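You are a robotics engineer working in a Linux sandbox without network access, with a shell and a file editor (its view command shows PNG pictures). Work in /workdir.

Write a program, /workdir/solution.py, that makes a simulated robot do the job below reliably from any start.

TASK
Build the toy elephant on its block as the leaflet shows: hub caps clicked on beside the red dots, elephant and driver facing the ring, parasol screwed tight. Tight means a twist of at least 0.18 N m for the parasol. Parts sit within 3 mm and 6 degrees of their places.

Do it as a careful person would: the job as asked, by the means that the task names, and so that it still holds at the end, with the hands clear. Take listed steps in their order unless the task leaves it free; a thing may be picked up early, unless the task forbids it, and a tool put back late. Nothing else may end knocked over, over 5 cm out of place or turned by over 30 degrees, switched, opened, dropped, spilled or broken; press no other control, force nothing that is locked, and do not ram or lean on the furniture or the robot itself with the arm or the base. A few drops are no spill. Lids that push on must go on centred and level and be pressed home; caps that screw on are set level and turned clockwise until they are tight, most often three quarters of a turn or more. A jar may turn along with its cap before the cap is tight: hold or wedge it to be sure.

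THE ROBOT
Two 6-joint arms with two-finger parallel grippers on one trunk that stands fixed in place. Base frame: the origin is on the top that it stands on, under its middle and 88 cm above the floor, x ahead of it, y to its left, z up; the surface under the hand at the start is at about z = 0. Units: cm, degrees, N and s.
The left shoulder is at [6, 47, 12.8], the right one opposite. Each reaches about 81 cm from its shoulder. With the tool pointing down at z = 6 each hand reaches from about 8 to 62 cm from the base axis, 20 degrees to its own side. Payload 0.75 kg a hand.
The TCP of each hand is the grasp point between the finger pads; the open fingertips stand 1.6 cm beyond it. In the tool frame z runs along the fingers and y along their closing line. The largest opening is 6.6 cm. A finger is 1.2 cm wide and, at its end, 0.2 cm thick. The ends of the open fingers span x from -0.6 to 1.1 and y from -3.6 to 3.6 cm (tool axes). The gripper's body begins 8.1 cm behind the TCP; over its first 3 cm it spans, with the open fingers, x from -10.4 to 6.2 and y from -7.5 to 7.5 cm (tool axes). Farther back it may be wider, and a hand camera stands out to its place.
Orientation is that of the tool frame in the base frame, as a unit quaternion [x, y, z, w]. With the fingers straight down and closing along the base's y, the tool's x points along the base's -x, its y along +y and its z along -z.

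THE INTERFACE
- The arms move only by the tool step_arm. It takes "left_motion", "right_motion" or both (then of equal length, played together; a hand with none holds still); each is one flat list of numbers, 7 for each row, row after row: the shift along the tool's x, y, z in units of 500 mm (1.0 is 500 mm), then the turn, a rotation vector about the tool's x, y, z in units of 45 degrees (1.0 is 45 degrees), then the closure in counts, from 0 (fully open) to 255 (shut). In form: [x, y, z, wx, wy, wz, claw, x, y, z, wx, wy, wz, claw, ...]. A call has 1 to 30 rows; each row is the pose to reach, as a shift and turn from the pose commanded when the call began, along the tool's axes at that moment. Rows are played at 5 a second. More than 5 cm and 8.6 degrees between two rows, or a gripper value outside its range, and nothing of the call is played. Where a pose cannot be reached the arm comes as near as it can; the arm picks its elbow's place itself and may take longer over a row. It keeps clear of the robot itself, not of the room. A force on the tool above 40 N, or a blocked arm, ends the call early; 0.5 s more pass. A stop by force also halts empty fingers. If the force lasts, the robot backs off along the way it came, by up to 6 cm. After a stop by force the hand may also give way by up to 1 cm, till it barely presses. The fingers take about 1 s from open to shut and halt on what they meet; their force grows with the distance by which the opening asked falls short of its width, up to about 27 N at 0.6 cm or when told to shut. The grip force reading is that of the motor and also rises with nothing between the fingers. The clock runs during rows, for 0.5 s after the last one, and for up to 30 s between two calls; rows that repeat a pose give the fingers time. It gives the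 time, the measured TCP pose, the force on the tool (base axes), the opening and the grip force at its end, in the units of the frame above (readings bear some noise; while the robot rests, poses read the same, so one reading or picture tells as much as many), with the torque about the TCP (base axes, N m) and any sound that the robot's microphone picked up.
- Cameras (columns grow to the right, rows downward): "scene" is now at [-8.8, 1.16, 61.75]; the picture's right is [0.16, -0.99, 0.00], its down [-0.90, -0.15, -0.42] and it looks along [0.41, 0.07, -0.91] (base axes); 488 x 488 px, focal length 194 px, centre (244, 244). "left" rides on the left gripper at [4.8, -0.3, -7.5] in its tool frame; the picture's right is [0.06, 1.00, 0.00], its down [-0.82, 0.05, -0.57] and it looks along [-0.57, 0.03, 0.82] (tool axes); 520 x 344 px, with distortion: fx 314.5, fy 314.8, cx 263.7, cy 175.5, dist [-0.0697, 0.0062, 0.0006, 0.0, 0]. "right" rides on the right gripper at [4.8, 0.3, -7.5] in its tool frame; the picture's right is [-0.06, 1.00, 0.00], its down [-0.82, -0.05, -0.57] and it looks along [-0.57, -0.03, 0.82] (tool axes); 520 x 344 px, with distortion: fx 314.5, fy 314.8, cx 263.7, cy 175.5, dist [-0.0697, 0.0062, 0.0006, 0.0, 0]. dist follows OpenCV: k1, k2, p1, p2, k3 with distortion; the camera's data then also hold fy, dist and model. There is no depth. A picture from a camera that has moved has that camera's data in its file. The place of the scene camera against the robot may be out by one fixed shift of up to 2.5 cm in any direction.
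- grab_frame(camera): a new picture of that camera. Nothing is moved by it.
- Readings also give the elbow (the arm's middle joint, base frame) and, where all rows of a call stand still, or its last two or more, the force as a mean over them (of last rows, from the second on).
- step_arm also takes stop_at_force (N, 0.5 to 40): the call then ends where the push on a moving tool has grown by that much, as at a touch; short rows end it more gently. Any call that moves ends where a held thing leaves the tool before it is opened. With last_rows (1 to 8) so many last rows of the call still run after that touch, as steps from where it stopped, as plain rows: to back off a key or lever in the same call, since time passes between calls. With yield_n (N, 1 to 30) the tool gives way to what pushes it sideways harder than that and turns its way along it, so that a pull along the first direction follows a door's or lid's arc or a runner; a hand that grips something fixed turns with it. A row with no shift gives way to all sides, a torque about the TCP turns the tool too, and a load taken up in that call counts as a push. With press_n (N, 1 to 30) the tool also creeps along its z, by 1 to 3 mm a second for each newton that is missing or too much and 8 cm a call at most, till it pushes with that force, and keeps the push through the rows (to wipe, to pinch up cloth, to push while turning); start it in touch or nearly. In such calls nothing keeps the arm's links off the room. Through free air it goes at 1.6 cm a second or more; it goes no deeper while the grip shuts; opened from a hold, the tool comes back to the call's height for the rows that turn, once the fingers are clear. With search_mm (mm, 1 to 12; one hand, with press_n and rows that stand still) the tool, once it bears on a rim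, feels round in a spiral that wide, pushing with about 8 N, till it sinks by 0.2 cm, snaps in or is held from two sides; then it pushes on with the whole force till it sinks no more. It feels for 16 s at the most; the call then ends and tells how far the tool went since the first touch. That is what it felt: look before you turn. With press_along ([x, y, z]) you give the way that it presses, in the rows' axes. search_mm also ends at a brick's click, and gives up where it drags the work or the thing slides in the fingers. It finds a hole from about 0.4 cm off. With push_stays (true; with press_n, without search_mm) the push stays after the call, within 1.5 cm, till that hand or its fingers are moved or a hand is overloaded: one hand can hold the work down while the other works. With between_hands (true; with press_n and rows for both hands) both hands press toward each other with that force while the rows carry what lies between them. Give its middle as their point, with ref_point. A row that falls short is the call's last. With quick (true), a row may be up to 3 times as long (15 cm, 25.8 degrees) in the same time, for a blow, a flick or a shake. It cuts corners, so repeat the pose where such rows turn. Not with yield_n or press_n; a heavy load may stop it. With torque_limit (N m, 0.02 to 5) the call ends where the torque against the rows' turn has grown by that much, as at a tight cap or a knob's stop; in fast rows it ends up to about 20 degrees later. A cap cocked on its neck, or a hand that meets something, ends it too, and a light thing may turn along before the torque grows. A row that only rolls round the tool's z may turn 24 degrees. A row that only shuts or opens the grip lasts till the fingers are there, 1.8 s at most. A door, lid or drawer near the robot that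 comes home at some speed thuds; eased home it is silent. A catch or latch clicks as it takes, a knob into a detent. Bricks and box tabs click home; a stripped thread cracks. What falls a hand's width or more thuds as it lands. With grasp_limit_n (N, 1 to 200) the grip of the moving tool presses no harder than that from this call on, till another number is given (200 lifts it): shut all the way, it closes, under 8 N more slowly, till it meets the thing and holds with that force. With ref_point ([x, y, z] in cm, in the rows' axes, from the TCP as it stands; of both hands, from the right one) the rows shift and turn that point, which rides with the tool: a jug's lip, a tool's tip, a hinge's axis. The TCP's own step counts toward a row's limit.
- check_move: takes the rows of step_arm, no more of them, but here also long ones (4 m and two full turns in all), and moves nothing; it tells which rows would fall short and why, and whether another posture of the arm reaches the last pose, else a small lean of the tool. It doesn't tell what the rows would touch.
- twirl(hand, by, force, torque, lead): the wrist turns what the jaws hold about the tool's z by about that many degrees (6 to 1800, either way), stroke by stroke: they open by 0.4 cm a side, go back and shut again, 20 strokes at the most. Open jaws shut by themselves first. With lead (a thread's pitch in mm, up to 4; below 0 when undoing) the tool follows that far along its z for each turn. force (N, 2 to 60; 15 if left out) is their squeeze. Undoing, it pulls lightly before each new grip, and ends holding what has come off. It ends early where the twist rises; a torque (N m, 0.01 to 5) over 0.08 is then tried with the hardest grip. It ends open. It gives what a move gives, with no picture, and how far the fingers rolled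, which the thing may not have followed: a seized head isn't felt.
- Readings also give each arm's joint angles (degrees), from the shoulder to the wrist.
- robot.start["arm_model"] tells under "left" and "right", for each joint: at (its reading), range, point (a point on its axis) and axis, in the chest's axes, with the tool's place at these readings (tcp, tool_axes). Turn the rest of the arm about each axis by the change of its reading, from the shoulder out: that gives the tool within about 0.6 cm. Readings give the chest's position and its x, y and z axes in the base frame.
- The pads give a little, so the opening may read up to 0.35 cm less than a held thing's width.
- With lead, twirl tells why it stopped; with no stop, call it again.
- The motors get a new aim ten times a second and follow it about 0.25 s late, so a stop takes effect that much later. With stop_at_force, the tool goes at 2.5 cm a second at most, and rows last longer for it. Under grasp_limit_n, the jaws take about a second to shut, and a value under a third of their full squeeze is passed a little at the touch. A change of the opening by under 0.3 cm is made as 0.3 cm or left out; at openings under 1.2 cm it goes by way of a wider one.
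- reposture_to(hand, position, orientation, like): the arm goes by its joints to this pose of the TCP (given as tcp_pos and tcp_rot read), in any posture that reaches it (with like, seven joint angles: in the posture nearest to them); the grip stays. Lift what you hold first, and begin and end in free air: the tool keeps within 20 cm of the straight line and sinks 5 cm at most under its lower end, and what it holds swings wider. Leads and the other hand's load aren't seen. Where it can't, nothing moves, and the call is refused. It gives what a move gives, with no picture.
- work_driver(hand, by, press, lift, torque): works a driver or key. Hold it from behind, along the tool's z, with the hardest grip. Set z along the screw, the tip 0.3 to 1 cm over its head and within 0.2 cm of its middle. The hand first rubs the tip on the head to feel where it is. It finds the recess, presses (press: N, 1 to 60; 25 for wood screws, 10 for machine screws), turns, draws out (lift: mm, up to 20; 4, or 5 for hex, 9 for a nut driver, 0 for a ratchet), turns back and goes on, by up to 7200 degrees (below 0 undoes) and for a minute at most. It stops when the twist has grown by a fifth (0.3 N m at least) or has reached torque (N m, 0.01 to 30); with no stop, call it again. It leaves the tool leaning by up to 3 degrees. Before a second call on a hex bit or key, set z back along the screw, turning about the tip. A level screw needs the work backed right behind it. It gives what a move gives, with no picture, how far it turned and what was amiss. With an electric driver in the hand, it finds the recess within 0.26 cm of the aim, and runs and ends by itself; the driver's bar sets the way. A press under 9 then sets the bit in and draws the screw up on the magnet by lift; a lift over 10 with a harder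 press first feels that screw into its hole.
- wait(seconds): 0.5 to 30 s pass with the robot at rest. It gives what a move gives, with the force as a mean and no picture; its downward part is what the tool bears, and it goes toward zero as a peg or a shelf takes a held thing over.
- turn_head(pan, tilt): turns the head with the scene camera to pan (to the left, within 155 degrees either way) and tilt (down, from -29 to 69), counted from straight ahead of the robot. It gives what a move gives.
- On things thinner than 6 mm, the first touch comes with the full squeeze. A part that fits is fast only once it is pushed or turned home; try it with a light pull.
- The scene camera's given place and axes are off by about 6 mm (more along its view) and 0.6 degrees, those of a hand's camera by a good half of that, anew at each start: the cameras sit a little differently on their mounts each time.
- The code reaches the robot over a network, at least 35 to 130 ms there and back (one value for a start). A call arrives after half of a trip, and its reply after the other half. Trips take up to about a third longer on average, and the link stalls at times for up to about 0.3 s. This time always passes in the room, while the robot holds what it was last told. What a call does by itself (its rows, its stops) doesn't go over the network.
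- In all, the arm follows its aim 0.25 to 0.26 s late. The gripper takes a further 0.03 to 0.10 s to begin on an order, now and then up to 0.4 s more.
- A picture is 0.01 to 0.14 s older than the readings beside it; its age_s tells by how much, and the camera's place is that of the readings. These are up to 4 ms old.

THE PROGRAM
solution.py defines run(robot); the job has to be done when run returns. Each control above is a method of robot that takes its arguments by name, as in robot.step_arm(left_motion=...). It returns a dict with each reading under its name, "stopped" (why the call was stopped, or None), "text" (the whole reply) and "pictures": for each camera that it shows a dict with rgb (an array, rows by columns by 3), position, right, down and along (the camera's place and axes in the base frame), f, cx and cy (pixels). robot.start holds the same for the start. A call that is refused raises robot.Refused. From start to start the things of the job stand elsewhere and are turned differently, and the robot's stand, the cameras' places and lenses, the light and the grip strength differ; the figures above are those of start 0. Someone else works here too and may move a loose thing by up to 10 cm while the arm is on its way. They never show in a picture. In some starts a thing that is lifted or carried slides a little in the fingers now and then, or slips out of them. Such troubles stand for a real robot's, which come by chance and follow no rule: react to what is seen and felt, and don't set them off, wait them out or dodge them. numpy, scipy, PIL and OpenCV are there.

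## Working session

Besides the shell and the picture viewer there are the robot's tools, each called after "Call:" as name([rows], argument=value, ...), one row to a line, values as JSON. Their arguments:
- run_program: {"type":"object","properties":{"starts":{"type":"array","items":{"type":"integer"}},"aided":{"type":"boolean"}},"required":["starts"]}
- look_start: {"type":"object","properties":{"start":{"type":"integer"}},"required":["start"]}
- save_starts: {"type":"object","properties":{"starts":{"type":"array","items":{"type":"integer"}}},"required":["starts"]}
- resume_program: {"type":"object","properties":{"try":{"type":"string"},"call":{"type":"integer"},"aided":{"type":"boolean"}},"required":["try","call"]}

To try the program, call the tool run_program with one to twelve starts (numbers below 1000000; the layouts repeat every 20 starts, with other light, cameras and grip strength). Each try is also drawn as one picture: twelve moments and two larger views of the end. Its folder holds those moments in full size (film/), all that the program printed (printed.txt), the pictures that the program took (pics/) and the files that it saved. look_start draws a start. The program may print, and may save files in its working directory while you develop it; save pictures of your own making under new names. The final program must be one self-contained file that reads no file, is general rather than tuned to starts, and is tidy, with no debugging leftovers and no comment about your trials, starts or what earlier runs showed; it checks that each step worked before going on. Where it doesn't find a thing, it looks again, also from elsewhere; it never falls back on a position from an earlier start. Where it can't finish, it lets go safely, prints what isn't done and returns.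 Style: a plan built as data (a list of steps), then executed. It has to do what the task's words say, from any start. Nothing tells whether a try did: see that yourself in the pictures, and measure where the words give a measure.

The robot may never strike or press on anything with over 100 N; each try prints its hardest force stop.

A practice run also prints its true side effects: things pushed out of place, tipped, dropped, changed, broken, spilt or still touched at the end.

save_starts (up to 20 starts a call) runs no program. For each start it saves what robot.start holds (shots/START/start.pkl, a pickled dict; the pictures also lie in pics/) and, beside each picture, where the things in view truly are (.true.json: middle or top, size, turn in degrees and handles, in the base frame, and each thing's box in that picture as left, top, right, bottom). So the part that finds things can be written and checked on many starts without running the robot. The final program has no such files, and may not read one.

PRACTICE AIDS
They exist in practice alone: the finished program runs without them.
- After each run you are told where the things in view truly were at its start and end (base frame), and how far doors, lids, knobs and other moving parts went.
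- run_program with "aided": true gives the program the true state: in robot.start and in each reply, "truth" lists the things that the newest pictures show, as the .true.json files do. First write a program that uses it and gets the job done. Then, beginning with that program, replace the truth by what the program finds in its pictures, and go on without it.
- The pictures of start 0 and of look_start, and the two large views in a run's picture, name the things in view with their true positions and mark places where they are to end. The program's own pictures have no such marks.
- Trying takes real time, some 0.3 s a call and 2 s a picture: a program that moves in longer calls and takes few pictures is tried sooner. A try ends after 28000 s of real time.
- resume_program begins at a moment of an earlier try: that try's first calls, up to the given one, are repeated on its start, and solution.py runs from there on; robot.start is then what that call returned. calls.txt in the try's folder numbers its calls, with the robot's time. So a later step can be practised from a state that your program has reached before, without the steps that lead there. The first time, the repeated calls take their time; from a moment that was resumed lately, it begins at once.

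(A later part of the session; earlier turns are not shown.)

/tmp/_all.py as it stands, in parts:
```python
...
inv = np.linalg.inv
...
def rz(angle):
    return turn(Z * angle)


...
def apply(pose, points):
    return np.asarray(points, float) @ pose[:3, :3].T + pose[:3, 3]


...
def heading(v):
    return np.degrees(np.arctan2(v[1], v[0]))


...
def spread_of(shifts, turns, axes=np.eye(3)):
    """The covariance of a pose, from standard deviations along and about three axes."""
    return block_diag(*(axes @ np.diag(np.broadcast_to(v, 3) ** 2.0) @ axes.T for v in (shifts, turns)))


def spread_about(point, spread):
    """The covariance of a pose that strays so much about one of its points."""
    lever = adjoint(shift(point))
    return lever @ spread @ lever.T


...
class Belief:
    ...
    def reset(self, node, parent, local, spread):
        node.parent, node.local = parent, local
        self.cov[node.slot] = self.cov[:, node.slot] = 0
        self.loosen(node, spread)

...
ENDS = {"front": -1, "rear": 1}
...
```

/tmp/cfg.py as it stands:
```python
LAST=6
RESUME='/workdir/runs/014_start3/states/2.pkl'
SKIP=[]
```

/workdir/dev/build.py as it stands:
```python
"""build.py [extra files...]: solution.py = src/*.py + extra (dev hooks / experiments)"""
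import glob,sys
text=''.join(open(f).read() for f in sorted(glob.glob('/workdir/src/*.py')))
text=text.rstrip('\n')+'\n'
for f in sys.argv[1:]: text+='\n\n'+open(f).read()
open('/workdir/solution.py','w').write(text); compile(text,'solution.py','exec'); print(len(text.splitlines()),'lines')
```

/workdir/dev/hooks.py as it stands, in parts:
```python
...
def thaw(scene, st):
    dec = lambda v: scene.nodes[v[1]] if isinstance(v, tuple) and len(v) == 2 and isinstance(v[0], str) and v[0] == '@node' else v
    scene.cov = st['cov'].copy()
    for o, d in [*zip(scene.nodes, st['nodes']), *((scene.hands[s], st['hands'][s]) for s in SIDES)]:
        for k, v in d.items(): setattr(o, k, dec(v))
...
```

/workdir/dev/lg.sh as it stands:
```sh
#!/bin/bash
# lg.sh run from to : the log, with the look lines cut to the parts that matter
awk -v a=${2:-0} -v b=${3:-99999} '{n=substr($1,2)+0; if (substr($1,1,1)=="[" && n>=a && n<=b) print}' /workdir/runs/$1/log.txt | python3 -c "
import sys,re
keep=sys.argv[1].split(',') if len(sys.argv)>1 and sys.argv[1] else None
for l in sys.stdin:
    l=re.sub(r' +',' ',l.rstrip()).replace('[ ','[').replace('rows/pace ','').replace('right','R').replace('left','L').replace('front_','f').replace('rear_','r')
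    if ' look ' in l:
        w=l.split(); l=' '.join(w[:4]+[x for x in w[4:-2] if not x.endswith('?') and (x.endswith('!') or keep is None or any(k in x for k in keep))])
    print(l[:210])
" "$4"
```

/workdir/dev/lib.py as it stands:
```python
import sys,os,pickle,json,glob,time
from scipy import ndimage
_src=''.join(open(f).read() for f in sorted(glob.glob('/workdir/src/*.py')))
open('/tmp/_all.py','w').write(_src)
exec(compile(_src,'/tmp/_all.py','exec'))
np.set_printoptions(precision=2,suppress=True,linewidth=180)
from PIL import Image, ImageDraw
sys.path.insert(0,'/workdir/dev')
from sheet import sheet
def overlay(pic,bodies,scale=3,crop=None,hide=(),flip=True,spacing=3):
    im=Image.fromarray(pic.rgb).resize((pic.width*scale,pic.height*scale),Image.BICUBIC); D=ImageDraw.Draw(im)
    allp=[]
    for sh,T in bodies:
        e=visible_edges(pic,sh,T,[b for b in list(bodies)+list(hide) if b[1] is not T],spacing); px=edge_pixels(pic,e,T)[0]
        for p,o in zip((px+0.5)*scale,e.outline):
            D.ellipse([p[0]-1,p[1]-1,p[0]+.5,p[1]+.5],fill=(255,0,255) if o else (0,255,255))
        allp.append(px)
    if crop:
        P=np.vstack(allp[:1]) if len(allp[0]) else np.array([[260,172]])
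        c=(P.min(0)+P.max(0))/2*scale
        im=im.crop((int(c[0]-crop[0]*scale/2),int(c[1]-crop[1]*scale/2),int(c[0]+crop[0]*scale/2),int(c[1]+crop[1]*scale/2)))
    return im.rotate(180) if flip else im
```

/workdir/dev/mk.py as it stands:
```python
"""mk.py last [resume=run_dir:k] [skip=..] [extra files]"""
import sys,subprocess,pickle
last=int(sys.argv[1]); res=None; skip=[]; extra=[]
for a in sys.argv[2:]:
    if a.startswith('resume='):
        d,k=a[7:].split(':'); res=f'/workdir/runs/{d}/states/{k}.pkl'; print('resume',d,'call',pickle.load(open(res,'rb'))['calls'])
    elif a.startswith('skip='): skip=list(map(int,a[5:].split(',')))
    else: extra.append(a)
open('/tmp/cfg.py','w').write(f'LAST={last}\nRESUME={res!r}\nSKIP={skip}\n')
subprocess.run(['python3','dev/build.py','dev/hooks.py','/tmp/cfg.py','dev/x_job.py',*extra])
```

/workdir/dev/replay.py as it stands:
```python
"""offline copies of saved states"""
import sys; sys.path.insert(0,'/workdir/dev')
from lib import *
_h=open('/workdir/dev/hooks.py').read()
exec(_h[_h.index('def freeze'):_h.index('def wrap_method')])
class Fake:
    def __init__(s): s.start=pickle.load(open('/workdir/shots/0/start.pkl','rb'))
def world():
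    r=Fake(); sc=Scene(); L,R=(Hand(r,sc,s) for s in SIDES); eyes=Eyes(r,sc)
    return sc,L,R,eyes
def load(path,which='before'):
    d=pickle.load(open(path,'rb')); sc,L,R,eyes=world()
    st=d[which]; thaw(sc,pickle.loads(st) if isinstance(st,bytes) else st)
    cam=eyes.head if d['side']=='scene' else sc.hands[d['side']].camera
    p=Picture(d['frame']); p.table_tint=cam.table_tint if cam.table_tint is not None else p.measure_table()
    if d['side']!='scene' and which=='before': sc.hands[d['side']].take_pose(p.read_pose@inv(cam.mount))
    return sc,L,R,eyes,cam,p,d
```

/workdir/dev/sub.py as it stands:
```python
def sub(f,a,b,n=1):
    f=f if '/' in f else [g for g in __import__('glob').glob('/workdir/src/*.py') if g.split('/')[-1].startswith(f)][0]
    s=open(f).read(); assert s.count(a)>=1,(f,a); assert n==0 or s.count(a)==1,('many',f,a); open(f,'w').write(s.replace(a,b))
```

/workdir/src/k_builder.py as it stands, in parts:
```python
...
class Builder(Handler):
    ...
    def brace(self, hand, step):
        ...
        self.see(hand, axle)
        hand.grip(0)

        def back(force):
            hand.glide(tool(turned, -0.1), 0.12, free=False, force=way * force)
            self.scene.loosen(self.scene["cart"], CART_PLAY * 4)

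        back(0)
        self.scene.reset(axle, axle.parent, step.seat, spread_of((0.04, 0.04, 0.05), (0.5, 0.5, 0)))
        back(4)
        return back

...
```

View /tmp/a.png

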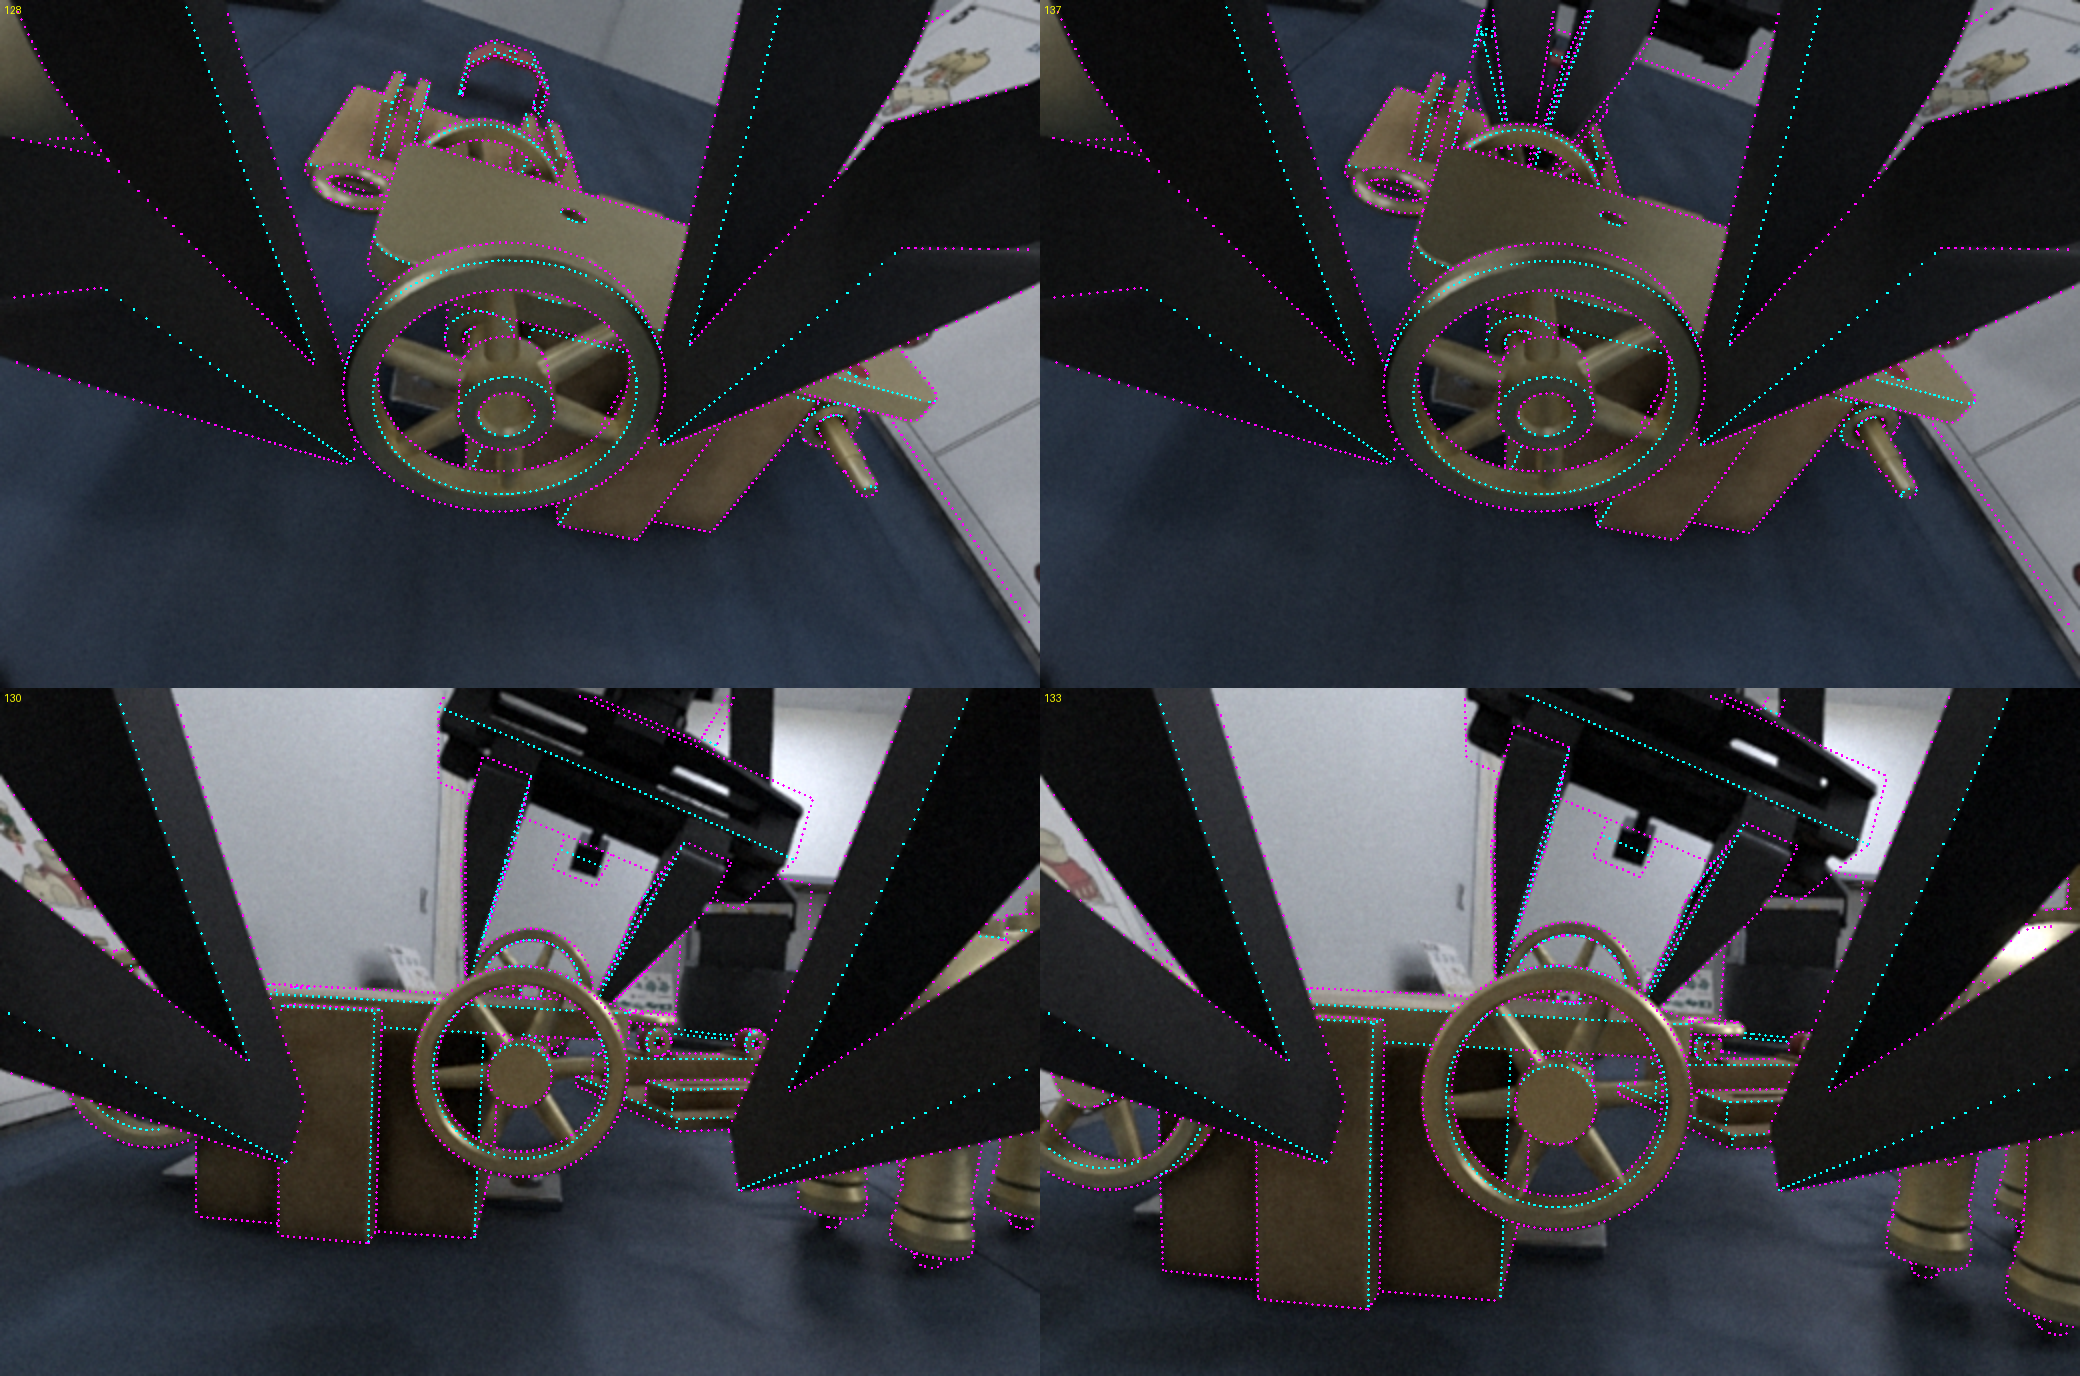

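```bash
cd /workdir && cat > /tmp/t.py <<'E'
exec(open('/workdir/dev/replay.py').read())
np.set_printoptions(precision=3,suppress=True,linewidth=200)
import glob
for f in sorted(glob.glob('/workdir/runs/01[456]_start[03]/looks/*[0-9].pkl'),key=lambda f:(f.split('/')[3],int(os.path.basename(f)[:-4])))[::4]:
    d=pickle.load(open(f,'rb')); sc,L,R,eyes=W=globals().get('W') or world(); thaw(sc,d['after'])
    o=[]
    for e in ENDS:
        a=sc[e+' axle']
        if a.parent is sc['cart']: o+=[e,apply(a.local,(0,0,0))[[0,2]],apply(a.local,(0,0,8.87))]
    if o: print(f.split('/')[3],os.path.basename(f),d['side'],*o)
E
python3 /tmp/t.py
```

```text
014_start3 66.pkl left front [-4.438 -1.391] [-4.441 -5.004 -1.039]
014_start3 77.pkl left front [-4.427 -1.401] [-4.431 -5.013 -1.07 ]
014_start3 92.pkl left front [-4.417 -1.408] [-4.439 -5.014 -1.094]
014_start3 104.pkl left front [-4.411 -1.408] [-4.434 -5.017 -1.098]
014_start3 114.pkl left front [-4.4  -1.42] [-4.386 -5.024 -1.15 ] rear [ 4.39  -1.424] [ 4.429 -5.219 -1.505]
015_start3 117.pkl right front [-4.4  -1.42] [-4.386 -5.024 -1.151] rear [ 4.39  -1.424] [ 4.43  -5.219 -1.504]
016_start3 119.pkl right front [-4.4  -1.42] [-4.386 -5.024 -1.15 ] rear [ 4.39  -1.425] [ 4.429 -5.219 -1.504]
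016_start3 128.pkl right front [-4.399 -1.425] [-4.387 -5.026 -1.156] rear [ 4.391 -1.427] [ 4.427 -5.22  -1.506]
016_start3 136.pkl right front [-4.398 -1.434] [-4.381 -5.028 -1.155] rear [ 4.402 -1.403] [ 4.457 -5.176 -1.406]
016_start3 147.pkl right front [-4.404 -1.439] [-4.395 -5.03  -1.187] rear [ 4.4   -1.409] [ 4.438 -5.173 -1.396]
016_start3 157.pkl right front [-4.404 -1.438] [-4.395 -5.03  -1.187] rear [ 4.399 -1.408] [ 4.439 -5.173 -1.396]
016_start3 165.pkl right front [-4.404 -1.438] [-4.395 -5.03  -1.187] rear [ 4.399 -1.408] [ 4.439 -5.173 -1.396]
016_start3 176.pkl right front [-4.403 -1.438] [-4.391 -5.029 -1.188] rear [ 4.409 -1.418] [ 4.437 -5.171 -1.397]
016_start3 187.pkl right front [-4.403 -1.438] [-4.39  -5.029 -1.187] rear [ 4.412 -1.418] [ 4.439 -5.169 -1.398]
016_start3 196.pkl right front [-4.403 -1.438] [-4.39  -5.029 -1.186] rear [ 4.412 -1.418] [ 4.439 -5.17  -1.397]
016_start3 204.pkl right front [-4.401 -1.438] [-4.391 -5.029 -1.187] rear [ 4.412 -1.418] [ 4.436 -5.171 -1.396]
016_start3 215.pkl right front [-4.399 -1.437] [-4.39  -5.028 -1.186] rear [ 4.412 -1.419] [ 4.435 -5.172 -1.395]
```

```bash
cd /workdir && cat dev/sub.py && cat > /tmp/e.py <<'E'
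exec(open('/workdir/dev/sub.py').read())
sub('k_', """        self.scene.reset(axle, axle.parent, step.seat, spread_of((0.04, 0.04, 0.05), (0.5, 0.5, 0)))
""", """        spin = rz(heading((inv(step.seat) @ axle.local)[:, 0]))
        self.scene.reset(axle, axle.parent, step.seat @ spin, spread_about((0, 0, 3.7), spread_of(0.04, (0.6, 0.6, 0))))
""")
E
python3 /tmp/e.py && python3 dev/mk.py 6 resume=014_start3:2
```

```text
def sub(f,a,b,n=1):
    f=f if '/' in f else [g for g in __import__('glob').glob('/workdir/src/*.py') if g.split('/')[-1].startswith(f)][0]
    s=open(f).read(); assert s.count(a)>=1,(f,a); assert n==0 or s.count(a)==1,('many',f,a); open(f,'w').write(s.replace(a,b))
2045 lines
resume 014_start3 call 114
```

Call:
resume_program(try="014_start3", call=114)

```text
start 3: the program ran to its end; ended at 590 s after 216 calls; force stops 4, the hardest at 40 N; side effects: none; picture: runs/022_start3/film.png
truly, at the start (base frame, cm): wheeled axle middle [23.4, 18.5, 3.0], turned 90.0 degrees; spoked wheel middle [12.5, -11.9, 3.0], turned 20.0 degrees; wheeled axle middle [30.2, 18.5, 3.0], turned 90.0 degrees; spoked wheel middle [18.9, -9.6, 3.0], turned 20.0 degrees; brass elephant middle [40.2, 15.6, 5.0], turned 2.0 degrees; red saddle middle [30.5, 34.1, 1.7], turned 0.0 degrees; round seat middle [3.5, 15.1, 1.0], turned -113.0 degrees; elephant driver middle [35.7, -12.4, 2.0], turned 102.0 degrees; parasol middle [24.8, -30.8, 2.4], turned 17.0 degrees; toy cart middle [31.7, 3.0, 4.7], turned -90.0 degrees; axle rest middle [26.8, 18.7, 1.6], turned -90.0 degrees; wheel rack middle [16.8, -13.6, 1.2], turned -70.0 degrees; toy elephant leaflet middle [55.5, 8.9, 13.3], turned -90.0 degrees; parasol block middle [41.6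, -22.0, 1.0], turned -90.0 degrees
truly, at the end (base frame, cm): wheeled axle middle [28.1, 2.4, 4.3], turned 2.0 degrees; spoked wheel middle [37.1, -0.5, 4.2], turned 18.0 degrees; wheeled axle middle [36.9, 3.5, 4.3], turned -178.0 degrees; spoked wheel middle [28.3, -0.8, 4.2], turned 2.0 degrees; brass elephant middle [14.8, 3.0, 5.0], turned -60.0 degrees; red saddle middle [30.5, 34.1, 1.7], turned 0.0 degrees; round seat middle [3.5, 15.1, 1.0], turned -113.0 degrees; red hub cap middle [40.8, -1.0, 0.8], turned 15.0 degrees; parasol middle [24.8, -30.8, 2.4], turned 17.0 degrees; toy cart middle [31.7, 3.0, 4.7], turned -88.0 degrees; toy elephant leaflet middle [55.5, 8.9, 13.3], turned -90.0 degrees; axle rest middle [28.0, 22.7, 1.6], turned -89.0 degrees; wheel rack middle [16.8, -13.6, 1.2], turned -70.0 degrees; parasol block middle [41.6, -22.0, 1.0], turned -90.0 degrees
front wheel [0.09 0.09 1.35] call 155
rear wheel [0.   0.09 1.17] call 206
front cap [0.3  0.13 0.55] call 270
lls += 1; DEV.clock = r.get('clock', DEV.clock)
           ~~~~~~~~~~~~^^
Refused: row 1 steps farther than a row can; nothing moved
```

```bash
cd /workdir && dev/lg.sh 022_start3 135 400 axle,wheel,cap,cart | sed 's/ sd \[[^]]*\]//' | awk '/PICK|tip|REPLY|TROUBLE|grip/ || /move . 0.1/' | cut -c1-190
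```

```text
[135 264] grip L 0.00 -> 0.0 17.6
[136 266] move L 0.12 err [0.17 0.22 -0.14] at [28.74 8.4 5.02] F [-7. 13.3 2.5] op 0.00
[137 268] move L 0.12 err [0.05 0.18 -0.33] at [28.62 8.36 4.83] F [-8. 17.9 2.2] op 0.00
[138 268] tip [-1.44 0.59 2.76] rot [-0.59 -1.64 0.15]
[140 270] tip [0.09 -0.11 2.77] rot [0.34 -0.35 0.16]
[141 273] move R 0.15 err [-0.12 -0.15 -0.18] at [28.13 -3.81 5. ] F [-3.5 -6.4 -2.1] op 4.72
[142 275] move R 0.15 err [-0.04 0. -0.05] at [28.22 -3.66 5.13] F [1.2 0.5 -1. ] op 4.72
[143 275] tip [0.06 -0.01 2.24] rot [0.06 -0.1 -0.15]
[144 277] move R 0.12 err [-0.13 -0.07 -0.1 ] at [28.12 -2.83 5.07] F [-3.6 -13.6 -0.1] op 4.72
[145 277] tip [0.06 -0.11 1.39] rot [0.24 -0.09 -0.11]
[146 280] move R 0.12 err [0.02 -0.21 -0.04] at [28.28 -1.48 5.12] F [-8.5 -22.7 3.9] op 4.70
[147 280] tip [0.09 0.02 -0.01] rot [0.81 -0.68 -0.31]
[149 283] grip R 5.50 -> 5.44 0.0
[153 292] grip L 6.60 -> 6.61 0.0
[154 292] tip [0.06 -0.03 0.02] rot [0.84 -0.65 -0.5 ]
[155 292] tip [0.07 -0.05 0.09] rot [0.89 1.01 -0.58]
[155 292] PICK rear wheel R cost 2.1 lean 70 z [-0.11 0.33 -0.94]
[158 305] grip R 6.60 -> 6.61 0.0
[162 310] grip R 6.60 -> 6.61 0.1
[165 314] grip R 0.00 -> 4.72 21.8
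[169 322] tip [-1.19 -0.3 3.14] rot [0.17 -0.37 0.01]
[171 328] tip [-1.11 -0.31 3.17] rot [0.17 -0.16 -0.28]
[173 331] tip [-1.07 -0.28 3.15] rot [0.12 -0.11 -0.16]
[174 333] grip L 0.00 -> 0.0 16.0
[175 335] move L 0.12 err [0.14 0.22 -0.22] at [37.54 8.36 4.97] F [-7.9 9.8 3.3] op 0.00
[176 337] move L 0.12 err [0.13 0.21 -0.25] at [37.53 8.35 4.95] F [4.7 2.9 -7. ] op 0.00
[177 337] tip [-1.09 -0.16 2.94] rot [-0.71 0.03 -0.05]
[182 346] tip [0.21 0.24 2.84] rot [-0.12 -0.59 -0.25]
[183 348] move R 0.15 err [0.34 0.09 0.29] at [37.97 -3.66 5.52] F [6. 6. 1.3] op 4.72
[184 350] move R 0.15 err [-0.01 -0.1 -0.07] at [37.62 -3.84 5.16] F [-11.6 -10.3 -2.9] op 4.72
[185 352] move R 0.15 err [0.07 0. -0.12] at [37.7 -3.74 5.11] F [5.6 5. 2.2] op 4.72
[186 354] move R 0.15 err [-0.04 -0.1 -0.29] at [37.59 -3.84 4.94] F [8.9 9.2 -0.3] op 4.72
[187 354] tip [0.31 0.07 2.32] rot [-0.16 -0.32 -0.4 ]
[188 356] move R 0.12 err [0.09 -0.55 -0.37] at [37.71 -3.4 4.86] F [-17.9 -23. -1. ] op 4.72
[189 356] tip [0.37 0.26 1.87] rot [-0.09 -0.59 -0.32]
[190 359] move R 0.15 err [-0.1 -0.04 -0.63] at [37.52 -3.8 4.62] F [13.8 12.9 -0.5] op 4.72
[191 361] move R 0.15 err [-0.04 -0.13 -0.53] at [37.58 -3.89 4.73] F [3.3 4.4 -2. ] op 4.72
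[192 364] move R 0.15 err [0.13 0.11 -0.07] at [37.75 -3.66 5.18] F [3.6 2.6 -1.6] op 4.72
[193 366] move R 0.15 err [-0.01 -0.06 -0.17] at [37.61 -3.82 5.08] F [-3. -2.7 -3. ] op 4.72
[194 366] tip [0.19 0.03 2.33] rot [-0.27 0.02 0.03]
[195 368] move R 0.12 err [0.02 -0.1 0. ] at [37.65 -2.97 5.25] F [-14.6 -16.3 -1.3] op 4.72
[196 368] tip [0.03 0.06 1.41] rot [-0.34 0.05 -0.12]
[197 371] move R 0.12 err [0.02 -0.13 -0.01] at [37.68 -1.49 5.25] F [-17.5 -19.3 -1.5] op 4.72
[198 371] tip [0.06 0.05 -0.06] rot [-0.48 -0.29 0.17]
[200 374] grip R 5.92 -> 5.9 0.1
[204 383] grip L 6.60 -> 6.61 0.1
[205 383] tip [-0.01 -0.04 -0.02] rot [-0.36 -0.34 -0.03]
[206 383] tip [0.08 0.03 0. ] rot [-0.46 1.07 0.16]
[206 383] PICK front cap R cost 3.8 lean 70 z [-0.12 0.33 -0.94]
[209 395] grip R 6.60 -> 6.61 0.1
[214 401] grip R 6.60 -> 6.61 0.0
[218 408] grip R 0.00 -> 1.51 21.9
[222 415] tip [-1.1 0.44 1.85] rot [-0.39 -0.38 0.48]
[224 422] tip [-1.16 0.47 2.04] rot [-0.26 -0.3 0.51]
[226 424] tip [-1.17 0.5 1.97] rot [-0.46 -0.26 0.45]
[227 427] grip L 0.00 -> 0.0 15.7
[228 429] move L 0.12 err [0.14 0.24 -0.22] at [28.77 8.37 4.98] F [-5.4 11.3 3.5] op 0.00
[229 431] move L 0.12 err [0.16 0.22 -0.23] at [28.8 8.34 4.98] F [1.6 11.3 -4.4] op 0.00
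[230 431] tip [-1.14 0.47 1.79] rot [0.22 -0.08 0.88]
[233 435] tip [0.19 -0.09 1.69] rot [-0.08 -0.28 0.03]
[234 438] move R 0.15 err [-0.11 -0.04 -0.18] at [29.31 -3.51 5.04] F [2.2 2.8 -1.2] op 1.51
[235 440] move R 0.15 err [0.08 -0. -0.06] at [29.5 -3.47 5.16] F [6.7 6.1 0. ] op 1.51
[236 442] move R 0.15 err [-0.02 -0.02 -0.06] at [29.4 -3.49 5.16] F [5.4 6.1 -0.2] op 1.51
[237 442] tip [0.1 -0.04 1.21] rot [-0.12 -0.26 0.2 ]
[238 444] move R 0.12 err [-0.04 -0.14 0. ] at [29.37 -2.7 5.22] F [-11.4 -14.5 0.5] op 1.51
[239 444] tip [0.02 -0.03 0.42] rot [-0.24 -0.23 -0.24]
[240 446] move R 0.12 err [0.06 -0.38 -0.02] at [29.46 -2.5 5.2 ] F [-1.8 -12.3 7.4] op 1.51
[241 446] tip [0.04 0.03 0.3 ] rot [-0.76 -0.49 -0.29]
[242 448] move L 0.12 err [0.26 0.19 -0.19] at [28.86 8.37 5.01] F [1.7 13.3 4.3] op 0.00
[243 450] move R 0.12 err [0.01 -0.1 -0.01] at [29.42 -2.52 5.2 ] F [11. 5.2 -2.1] op 1.51
[244 450] tip [0.02 0.02 0.3 ] rot [-0.34 -0.54 -0.04]
[245 452] move L 0.12 err [-0.07 0.17 -0.3 ] at [28.54 8.34 4.9 ] F [2.3 15. -6.8] op 0.00
[246 454] move R 0.12 err [0.08 -0.08 0.03] at [29.47 -2.53 5.21] F [13.2 1.5 -0.9] op 1.51
[247 454] tip [0.03 0.04 0.32] rot [-0.07 -0.35 0.21]
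[248 456] move L 0.12 err [0.09 0.13 -0.18] at [28.66 8.32 5.01] F [1.6 19.1 -7.7] op 0.00
[249 458] move R 0.12 err [0.03 0.02 0.02] at [29.44 -2.42 5.2 ] F [-14. -28.1 3.6] op 1.51
[250 458] tip [0.04 0.02 0.26] rot [-0.14 -0.31 0.3 ]
[251 460] move L 0.12 err [0.05 0.14 -0.18] at [28.58 8.34 5.02] F [6.6 17. -5.7] op 0.00
[252 461] REPLY step_arm None {'heard': 'snap'}
[252 461] move R 0.12 err [0.02 0.13 -0.01] at [29.45 -2.16 5.19] F [-12.1 -28.7 2.9] op 1.51
[253 461] tip [-0.02 0.02 0.3 ] rot [-0.6 0.05 0.98]
[254 463] move L 0.12 err [-0.06 0.06 -0.08] at [28.48 8.33 5.12] F [-1.2 26. -3.9] op 0.00
[255 465] REPLY step_arm stopped in row 6 (R hand): the force on the tool passed its limit at 40 N (the readings are from after the stop); the commanded pose is now the measured one {'stoppe
[256 466] move R 0.12 err [0.04 -0.08 0.05] at [29.48 -2.14 5.2 ] F [1.5 1.4 -0.8] op 1.51
[257 466] tip [-0.03 0.03 0.32] rot [-0.52 -0.21 1.15]
[258 468] move L 0.12 err [0.03 0.09 -0.03] at [28.56 8.37 5.16] F [-0.5 3.6 0.3] op 0.00
[259 470] REPLY step_arm stopped in row 5 (R hand): the force on the tool passed its limit at 40 N (the readings are from after the stop); the commanded pose is now the measured one {'stoppe
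[260 470] move R 0.12 err [-0. 0.01 0.1 ] at [29.47 -2.03 5.24] F [2.2 2.9 -1.2] op 1.51
[261 470] tip [-0.05 0.04 0.34] rot [-0.52 -0.46 1.09]
[264 475] grip R 6.60 -> 6.46 0.1
[268 485] grip L 6.60 -> 6.61 0.1
[269 485] tip [-0.09 0.01 0.35] rot [-0.59 -0.41 1.11]
[270 485] tip [-0.07 0.1 0.3 ] rot [-0.43 -0.34 1.3 ]
[270 485] PICK rear cap R cost 4.7 lean 70 z [-0.11 0.32 -0.94]
[276 500] grip R 6.60 -> 6.61 0.1
[279 504] grip R 0.00 -> 1.51 21.9
[283 512] tip [-1.28 -0.38 1.76] rot [0.28 0.1 0.31]
[285 518] tip [-1.24 -0.47 1.78] rot [0.14 0.22 0.32]
[290 529] tip [-1.24 -0.51 1.85] rot [0.16 0.27 0.3 ]
[291 531] grip L 0.00 -> 0.0 15.5
[292 535] move L 0.12 err [1.05 1.43 -0.81] at [38.54 9.65 4.41] F [-6.7 6.1 3.1] op 0.00
[293 537] move L 0.12 err [0.61 0.95 -0.72] at [38.1 9.16 4.5 ] F [3.1 0. -4.6] op 0.00
[294 537] tip [-1.26 -0.55 1.89] rot [0.48 0.26 0.46]
[297 542] tip [0.05 0.15 1.48] rot [-0.3 0.06 -0.21]
[298 544] move R 0.15 err [-0.11 -0.14 -0.14] at [36.51 -3.5 5.02] F [-1.3 -4.2 -0.5] op 1.51
[299 546] move R 0.15 err [0.04 0.02 0.01] at [36.66 -3.34 5.17] F [4. 5.3 -0.7] op 1.51
[300 546] tip [-0.03 0.1 1.14] rot [-0.1 0.03 0.2 ]
[301 548] move R 0.12 err [0.07 -0.2 -0.18] at [36.7 -2.67 4.98] F [-6.2 -15.4 2.1] op 1.51
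[302 548] tip [0.15 0.18 0.45] rot [0.11 -0.34 0.18]
[303 551] move R 0.12 err [0.16 -0.51 -0.37] at [36.79 -2.53 4.78] F [-6.4 -18. 2.4] op 1.51
[304 551] tip [0.29 0.33 0.34] rot [1.01 -0.58 0. ]
[305 553] move L 0.12 err [0.77 0.99 -0.4 ] at [38.26 9.23 4.83] F [0.3 5.5 -3.6] op 0.00
[306 555] move R 0.12 err [0.05 -0.1 -0.26] at [36.69 -2.28 4.9 ] F [5.2 7.6 -5.5] op 1.51
[307 555] tip [0.28 0.12 0.12] rot [1.41 0.08 -0.26]
[308 558] move L 0.12 err [0.82 0.99 -0.47] at [38.23 9.26 4.74] F [9.2 1.5 -1.4] op 0.00
[309 559] move R 0.12 err [0. -0.04 -0.2 ] at [36.72 -2.21 4.96] F [2.9 -1.2 -4.1] op 1.51
[310 559] tip [0.24 0.12 0.11] rot [1.88 0.1 -0.14]
[311 562] move L 0.12 err [0.93 0.96 -0.46] at [38.14 9.28 4.79] F [3.9 8.7 -4. ] op 0.00
[312 564] move R 0.12 err [-0.01 0.06 -0.35] at [36.74 -2.08 4.83] F [6.4 5.8 -4.9] op 1.51
[313 564] tip [0.24 0.25 0.07] rot [-4.49 3.67 -2.13]
[314 566] move L 0.12 err [0.81 0.95 -0.62] at [37.92 9.27 4.65] F [13.4 5.7 -0.7] op 0.00
[315 570] REPLY step_arm stopped in row 13 (R hand): the force on the tool passed its limit at 40 N (the readings are from after the stop); the commanded pose is now the measured one {'stopp
[316 571] move R 0.12 err [0.2 -0.27 -0.18] at [36.8 -2.13 4.98] F [-0.1 0. 0.1] op 1.51
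[317 571] tip [0.17 0.19 0.18] rot [-0.03 -0.15 -0.22]
[318 573] move L 0.12 err [0.89 0.89 -0.57] at [37.87 9.18 4.71] F [1.4 3.7 -1.9] op 0.00
[319 575] move R 0.12 err [0.08 -0. -0.18] at [36.81 -2.05 5. ] F [-1.2 -27. -8.2] op 1.51
[320 575] tip [0.15 0.14 0.19] rot [-0.75 -0.96 0.81]
[321 577] move L 0.12 err [0.95 0.84 -0.51] at [37.91 9.2 4.76] F [7.3 0.9 -0.6] op 0.00
[322 579] REPLY step_arm stopped in row 7 (R hand): the force on the tool passed its limit at 40 N (the readings are from after the stop); the commanded pose is now the measured one {'stoppe
[323 580] move R 0.12 err [-0.04 -0.13 -0.25] at [36.75 -2.07 4.93] F [-1.5 -6.1 -1.4] op 1.51
[324 580] tip [0.22 0.13 0.17] rot [-1.72 -2.02 0.36]
[327 585] grip R 2.71 -> 2.72 0.0
```

View /workdir/runs/022_start3/film.png

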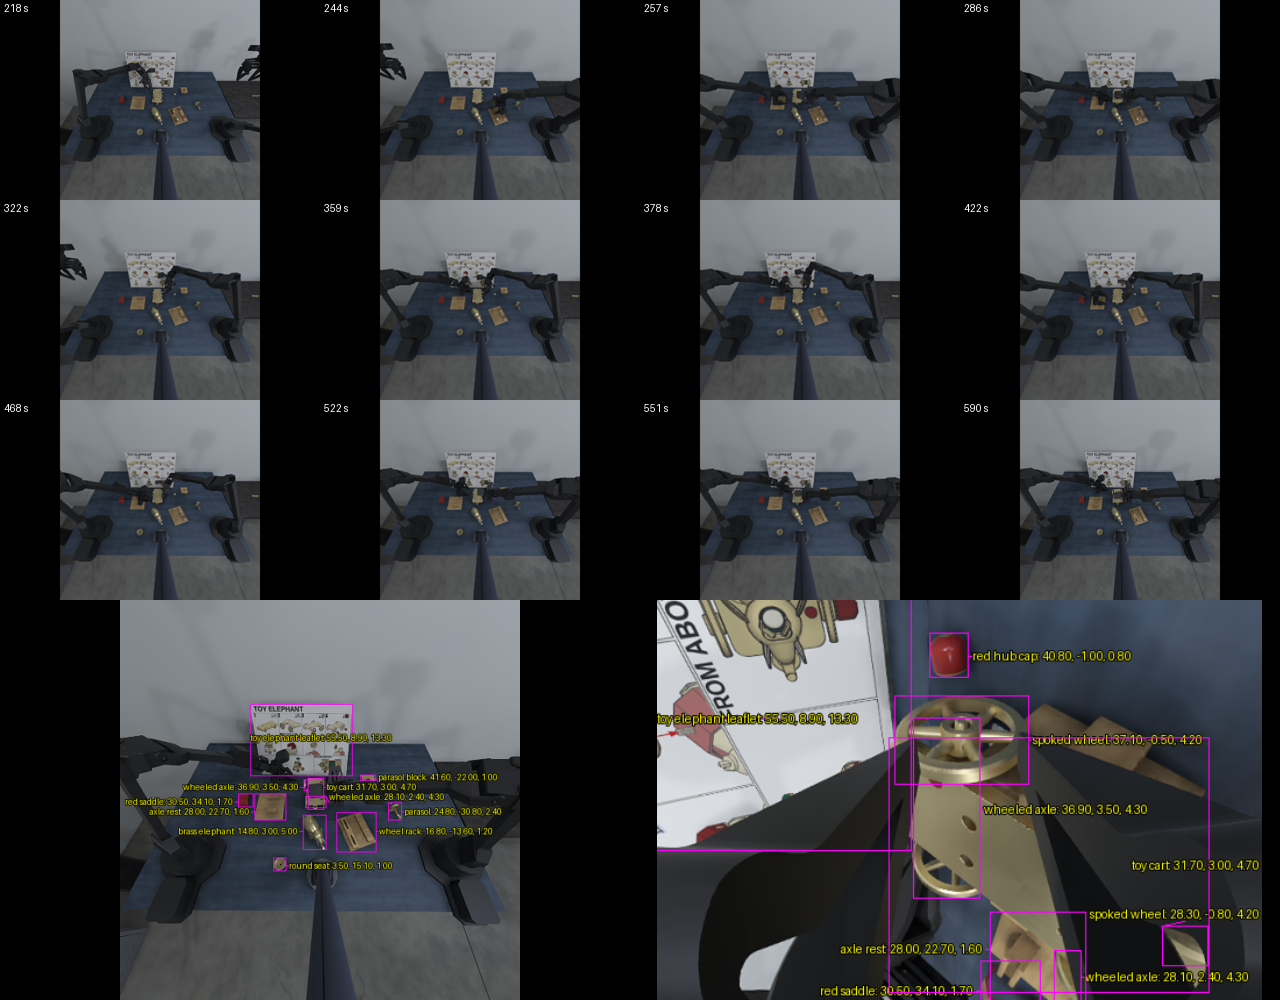

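```bash
cd /workdir && dev/lg.sh 022_start3 283 294 axle,wheel,cap,cart | cut -c1-200; dev/lg.sh 022_start3 169 188 axle,wheel,cap,cart | cut -c1-200; python3 dev/show.py 022_start3 285,290,294,270 - 2; tail -12 runs/022_start3/log.txt
```

```text
[283 512] look R cart:0.65/100 raxle:0.76/69 rwheel:0.40/103 rcap:0.58/124
[283 512] tip [-1.28 -0.38 1.76] sd [0.04 0.04 0.06] rot [0.28 0.1 0.31]
[284 518] move L 1.0 err [1. 2.39 -1.79] at [38.52 14.72 3.46] F [-0.7 -0.5 -2.7] op 6.61
[285 518] look L cart:0.63/67 raxle:0.65/285 rwheel:0.52/77
[285 518] tip [-1.24 -0.47 1.78] sd [0.05 0.05 0.11] rot [0.14 0.22 0.32]
[286 522] move L 0.3 err [1.18 2.16 -1.77] at [38.67 11.64 3.46] F [-1.1 -0.5 0.1] op 6.61
[287 524] move L 0.3 err [1.02 2.03 -1.76] at [38.51 11.51 3.47] F [-1.8 -0.8 -2.6] op 6.61
[288 527] move L 0.3 err [1.1 1.83 -1.45] at [38.59 11.31 3.78] F [3.6 -3.8 -1.2] op 6.61
[289 529] move L 0.3 err [1.01 1.69 -1.44] at [38.5 11.16 3.79] F [-2.4 1.2 -1.9] op 6.61
[290 529] look L cart:0.57/76 raxle:0.59/374 faxle:0.66/36 rwheel:0.55/88
[290 529] tip [-1.24 -0.51 1.85] sd [0.05 0.05 0.08] rot [0.16 0.27 0.3 ]
[291 531] grip L 0.00 -> 0.0 15.5
[292 535] move L 0.12 err [1.05 1.43 -0.81] at [38.54 9.65 4.41] F [-6.7 6.1 3.1] op 0.00
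[293 537] move L 0.12 err [0.61 0.95 -0.72] at [38.1 9.16 4.5 ] F [3.1 0. -4.6] op 0.00
[294 537] look R cart:0.66/101 raxle:0.74/68 rwheel:0.46/92 rcap:0.61/128
[294 537] tip [-1.26 -0.55 1.89] sd [0.04 0.06 0.08] rot [0.48 0.26 0.46]
[169 322] look R cart:0.60/197 raxle:0.66/75 rwheel:0.50/511 fwheel:0.61/250
[169 322] tip [-1.19 -0.3 3.14] sd [0.04 0.04 0.04] rot [0.17 -0.37 0.01]
[170 328] move L 1.0 err [-0.22 -0.17 -0.09] at [37.16 12.08 5.12] F [-5.8 2.6 -0.3] op 6.61
[171 328] look L cart:0.55/161 raxle:0.63/334 faxle:0.73/70 fwheel:0.64/26 rwheel:0.73/63
[171 328] tip [-1.11 -0.31 3.17] sd [0.05 0.05 0.08] rot [0.17 -0.16 -0.28]
[172 331] move L 0.3 err [-0.03 0.01 -0.12] at [37.36 9.52 5.07] F [0. -0.5 -0.6] op 6.61
[173 331] look L cart:0.57/145 raxle:0.63/410 faxle:0.71/107 rwheel:0.76/61
[173 331] tip [-1.07 -0.28 3.15] sd [0.04 0.05 0.06] rot [0.12 -0.11 -0.16]
[174 333] grip L 0.00 -> 0.0 16.0
[175 335] move L 0.12 err [0.14 0.22 -0.22] at [37.54 8.36 4.97] F [-7.9 9.8 3.3] op 0.00
[176 337] move L 0.12 err [0.13 0.21 -0.25] at [37.53 8.35 4.95] F [4.7 2.9 -7. ] op 0.00
[177 337] look R cart:0.57/202 raxle:0.69/75 rwheel:0.51/509 fwheel:0.61/260
[177 337] tip [-1.09 -0.16 2.94] sd [0.08 0.05 0.06] rot [-0.71 0.03 -0.05]
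[178 339] move R 0.3 err [0.07 -0.11 -0.27] at [37.75 -4.35 4.98] F [-10.9 -10.7 -2.1] op 4.72
[179 341] move R 0.3 err [0.04 -0.05 -0.25] at [37.72 -4.29 5. ] F [8.1 6.5 1. ] op 4.72
[180 344] move R 0.3 err [0.12 -0.06 -0.34] at [37.8 -4.3 4.91] F [2.8 3.6 -0.8] op 4.72
[181 346] move R 0.3 err [0.07 -0.12 -0.27] at [37.75 -4.36 4.98] F [2.2 2.7 -0.8] op 4.72
[182 346] look R cart:0.67/211 raxle:0.70/101 rwheel:0.58/511 fwheel:0.62/202
[182 346] tip [0.21 0.24 2.84] sd [0.05 0.02 0.05] rot [-0.12 -0.59 -0.25]
[183 348] move R 0.15 err [0.34 0.09 0.29] at [37.97 -3.66 5.52] F [6. 6. 1.3] op 4.72
[184 350] move R 0.15 err [-0.01 -0.1 -0.07] at [37.62 -3.84 5.16] F [-11.6 -10.3 -2.9] op 4.72
[185 352] move R 0.15 err [0.07 0. -0.12] at [37.7 -3.74 5.11] F [5.6 5. 2.2] op 4.72
[186 354] move R 0.15 err [-0.04 -0.1 -0.29] at [37.59 -3.84 4.94] F [8.9 9.2 -0.3] op 4.72
[187 354] look R cart:0.69/221 raxle:0.68/95 faxle:0.64/25 rwheel:0.57/510 fwheel:0.60/220
[187 354] tip [0.31 0.07 2.32] sd [0.05 0.02 0.05] rot [-0.16 -0.32 -0.4 ]
[188 356] move R 0.12 err [0.09 -0.55 -0.37] at [37.71 -3.4 4.86] F [-17.9 -23. -1. ] op 4.72
    reply = self.call("step_arm", **{f"{self.side}_motion": np.ravel(rows).tolist()}, **options)
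  File "solution.py", line 1181, in call
    reply = getattr(self.robot, method)(**arguments)
  File "solution.py", line 1949, in f
    r = getattr(s.r, k)(**kw); DEV.calls += 1; DEV.clock = r.get('clock', DEV.clock)
           ~~~~~~~~~~~~^^
Refused: row 1 steps farther than a row can; nothing moved
```

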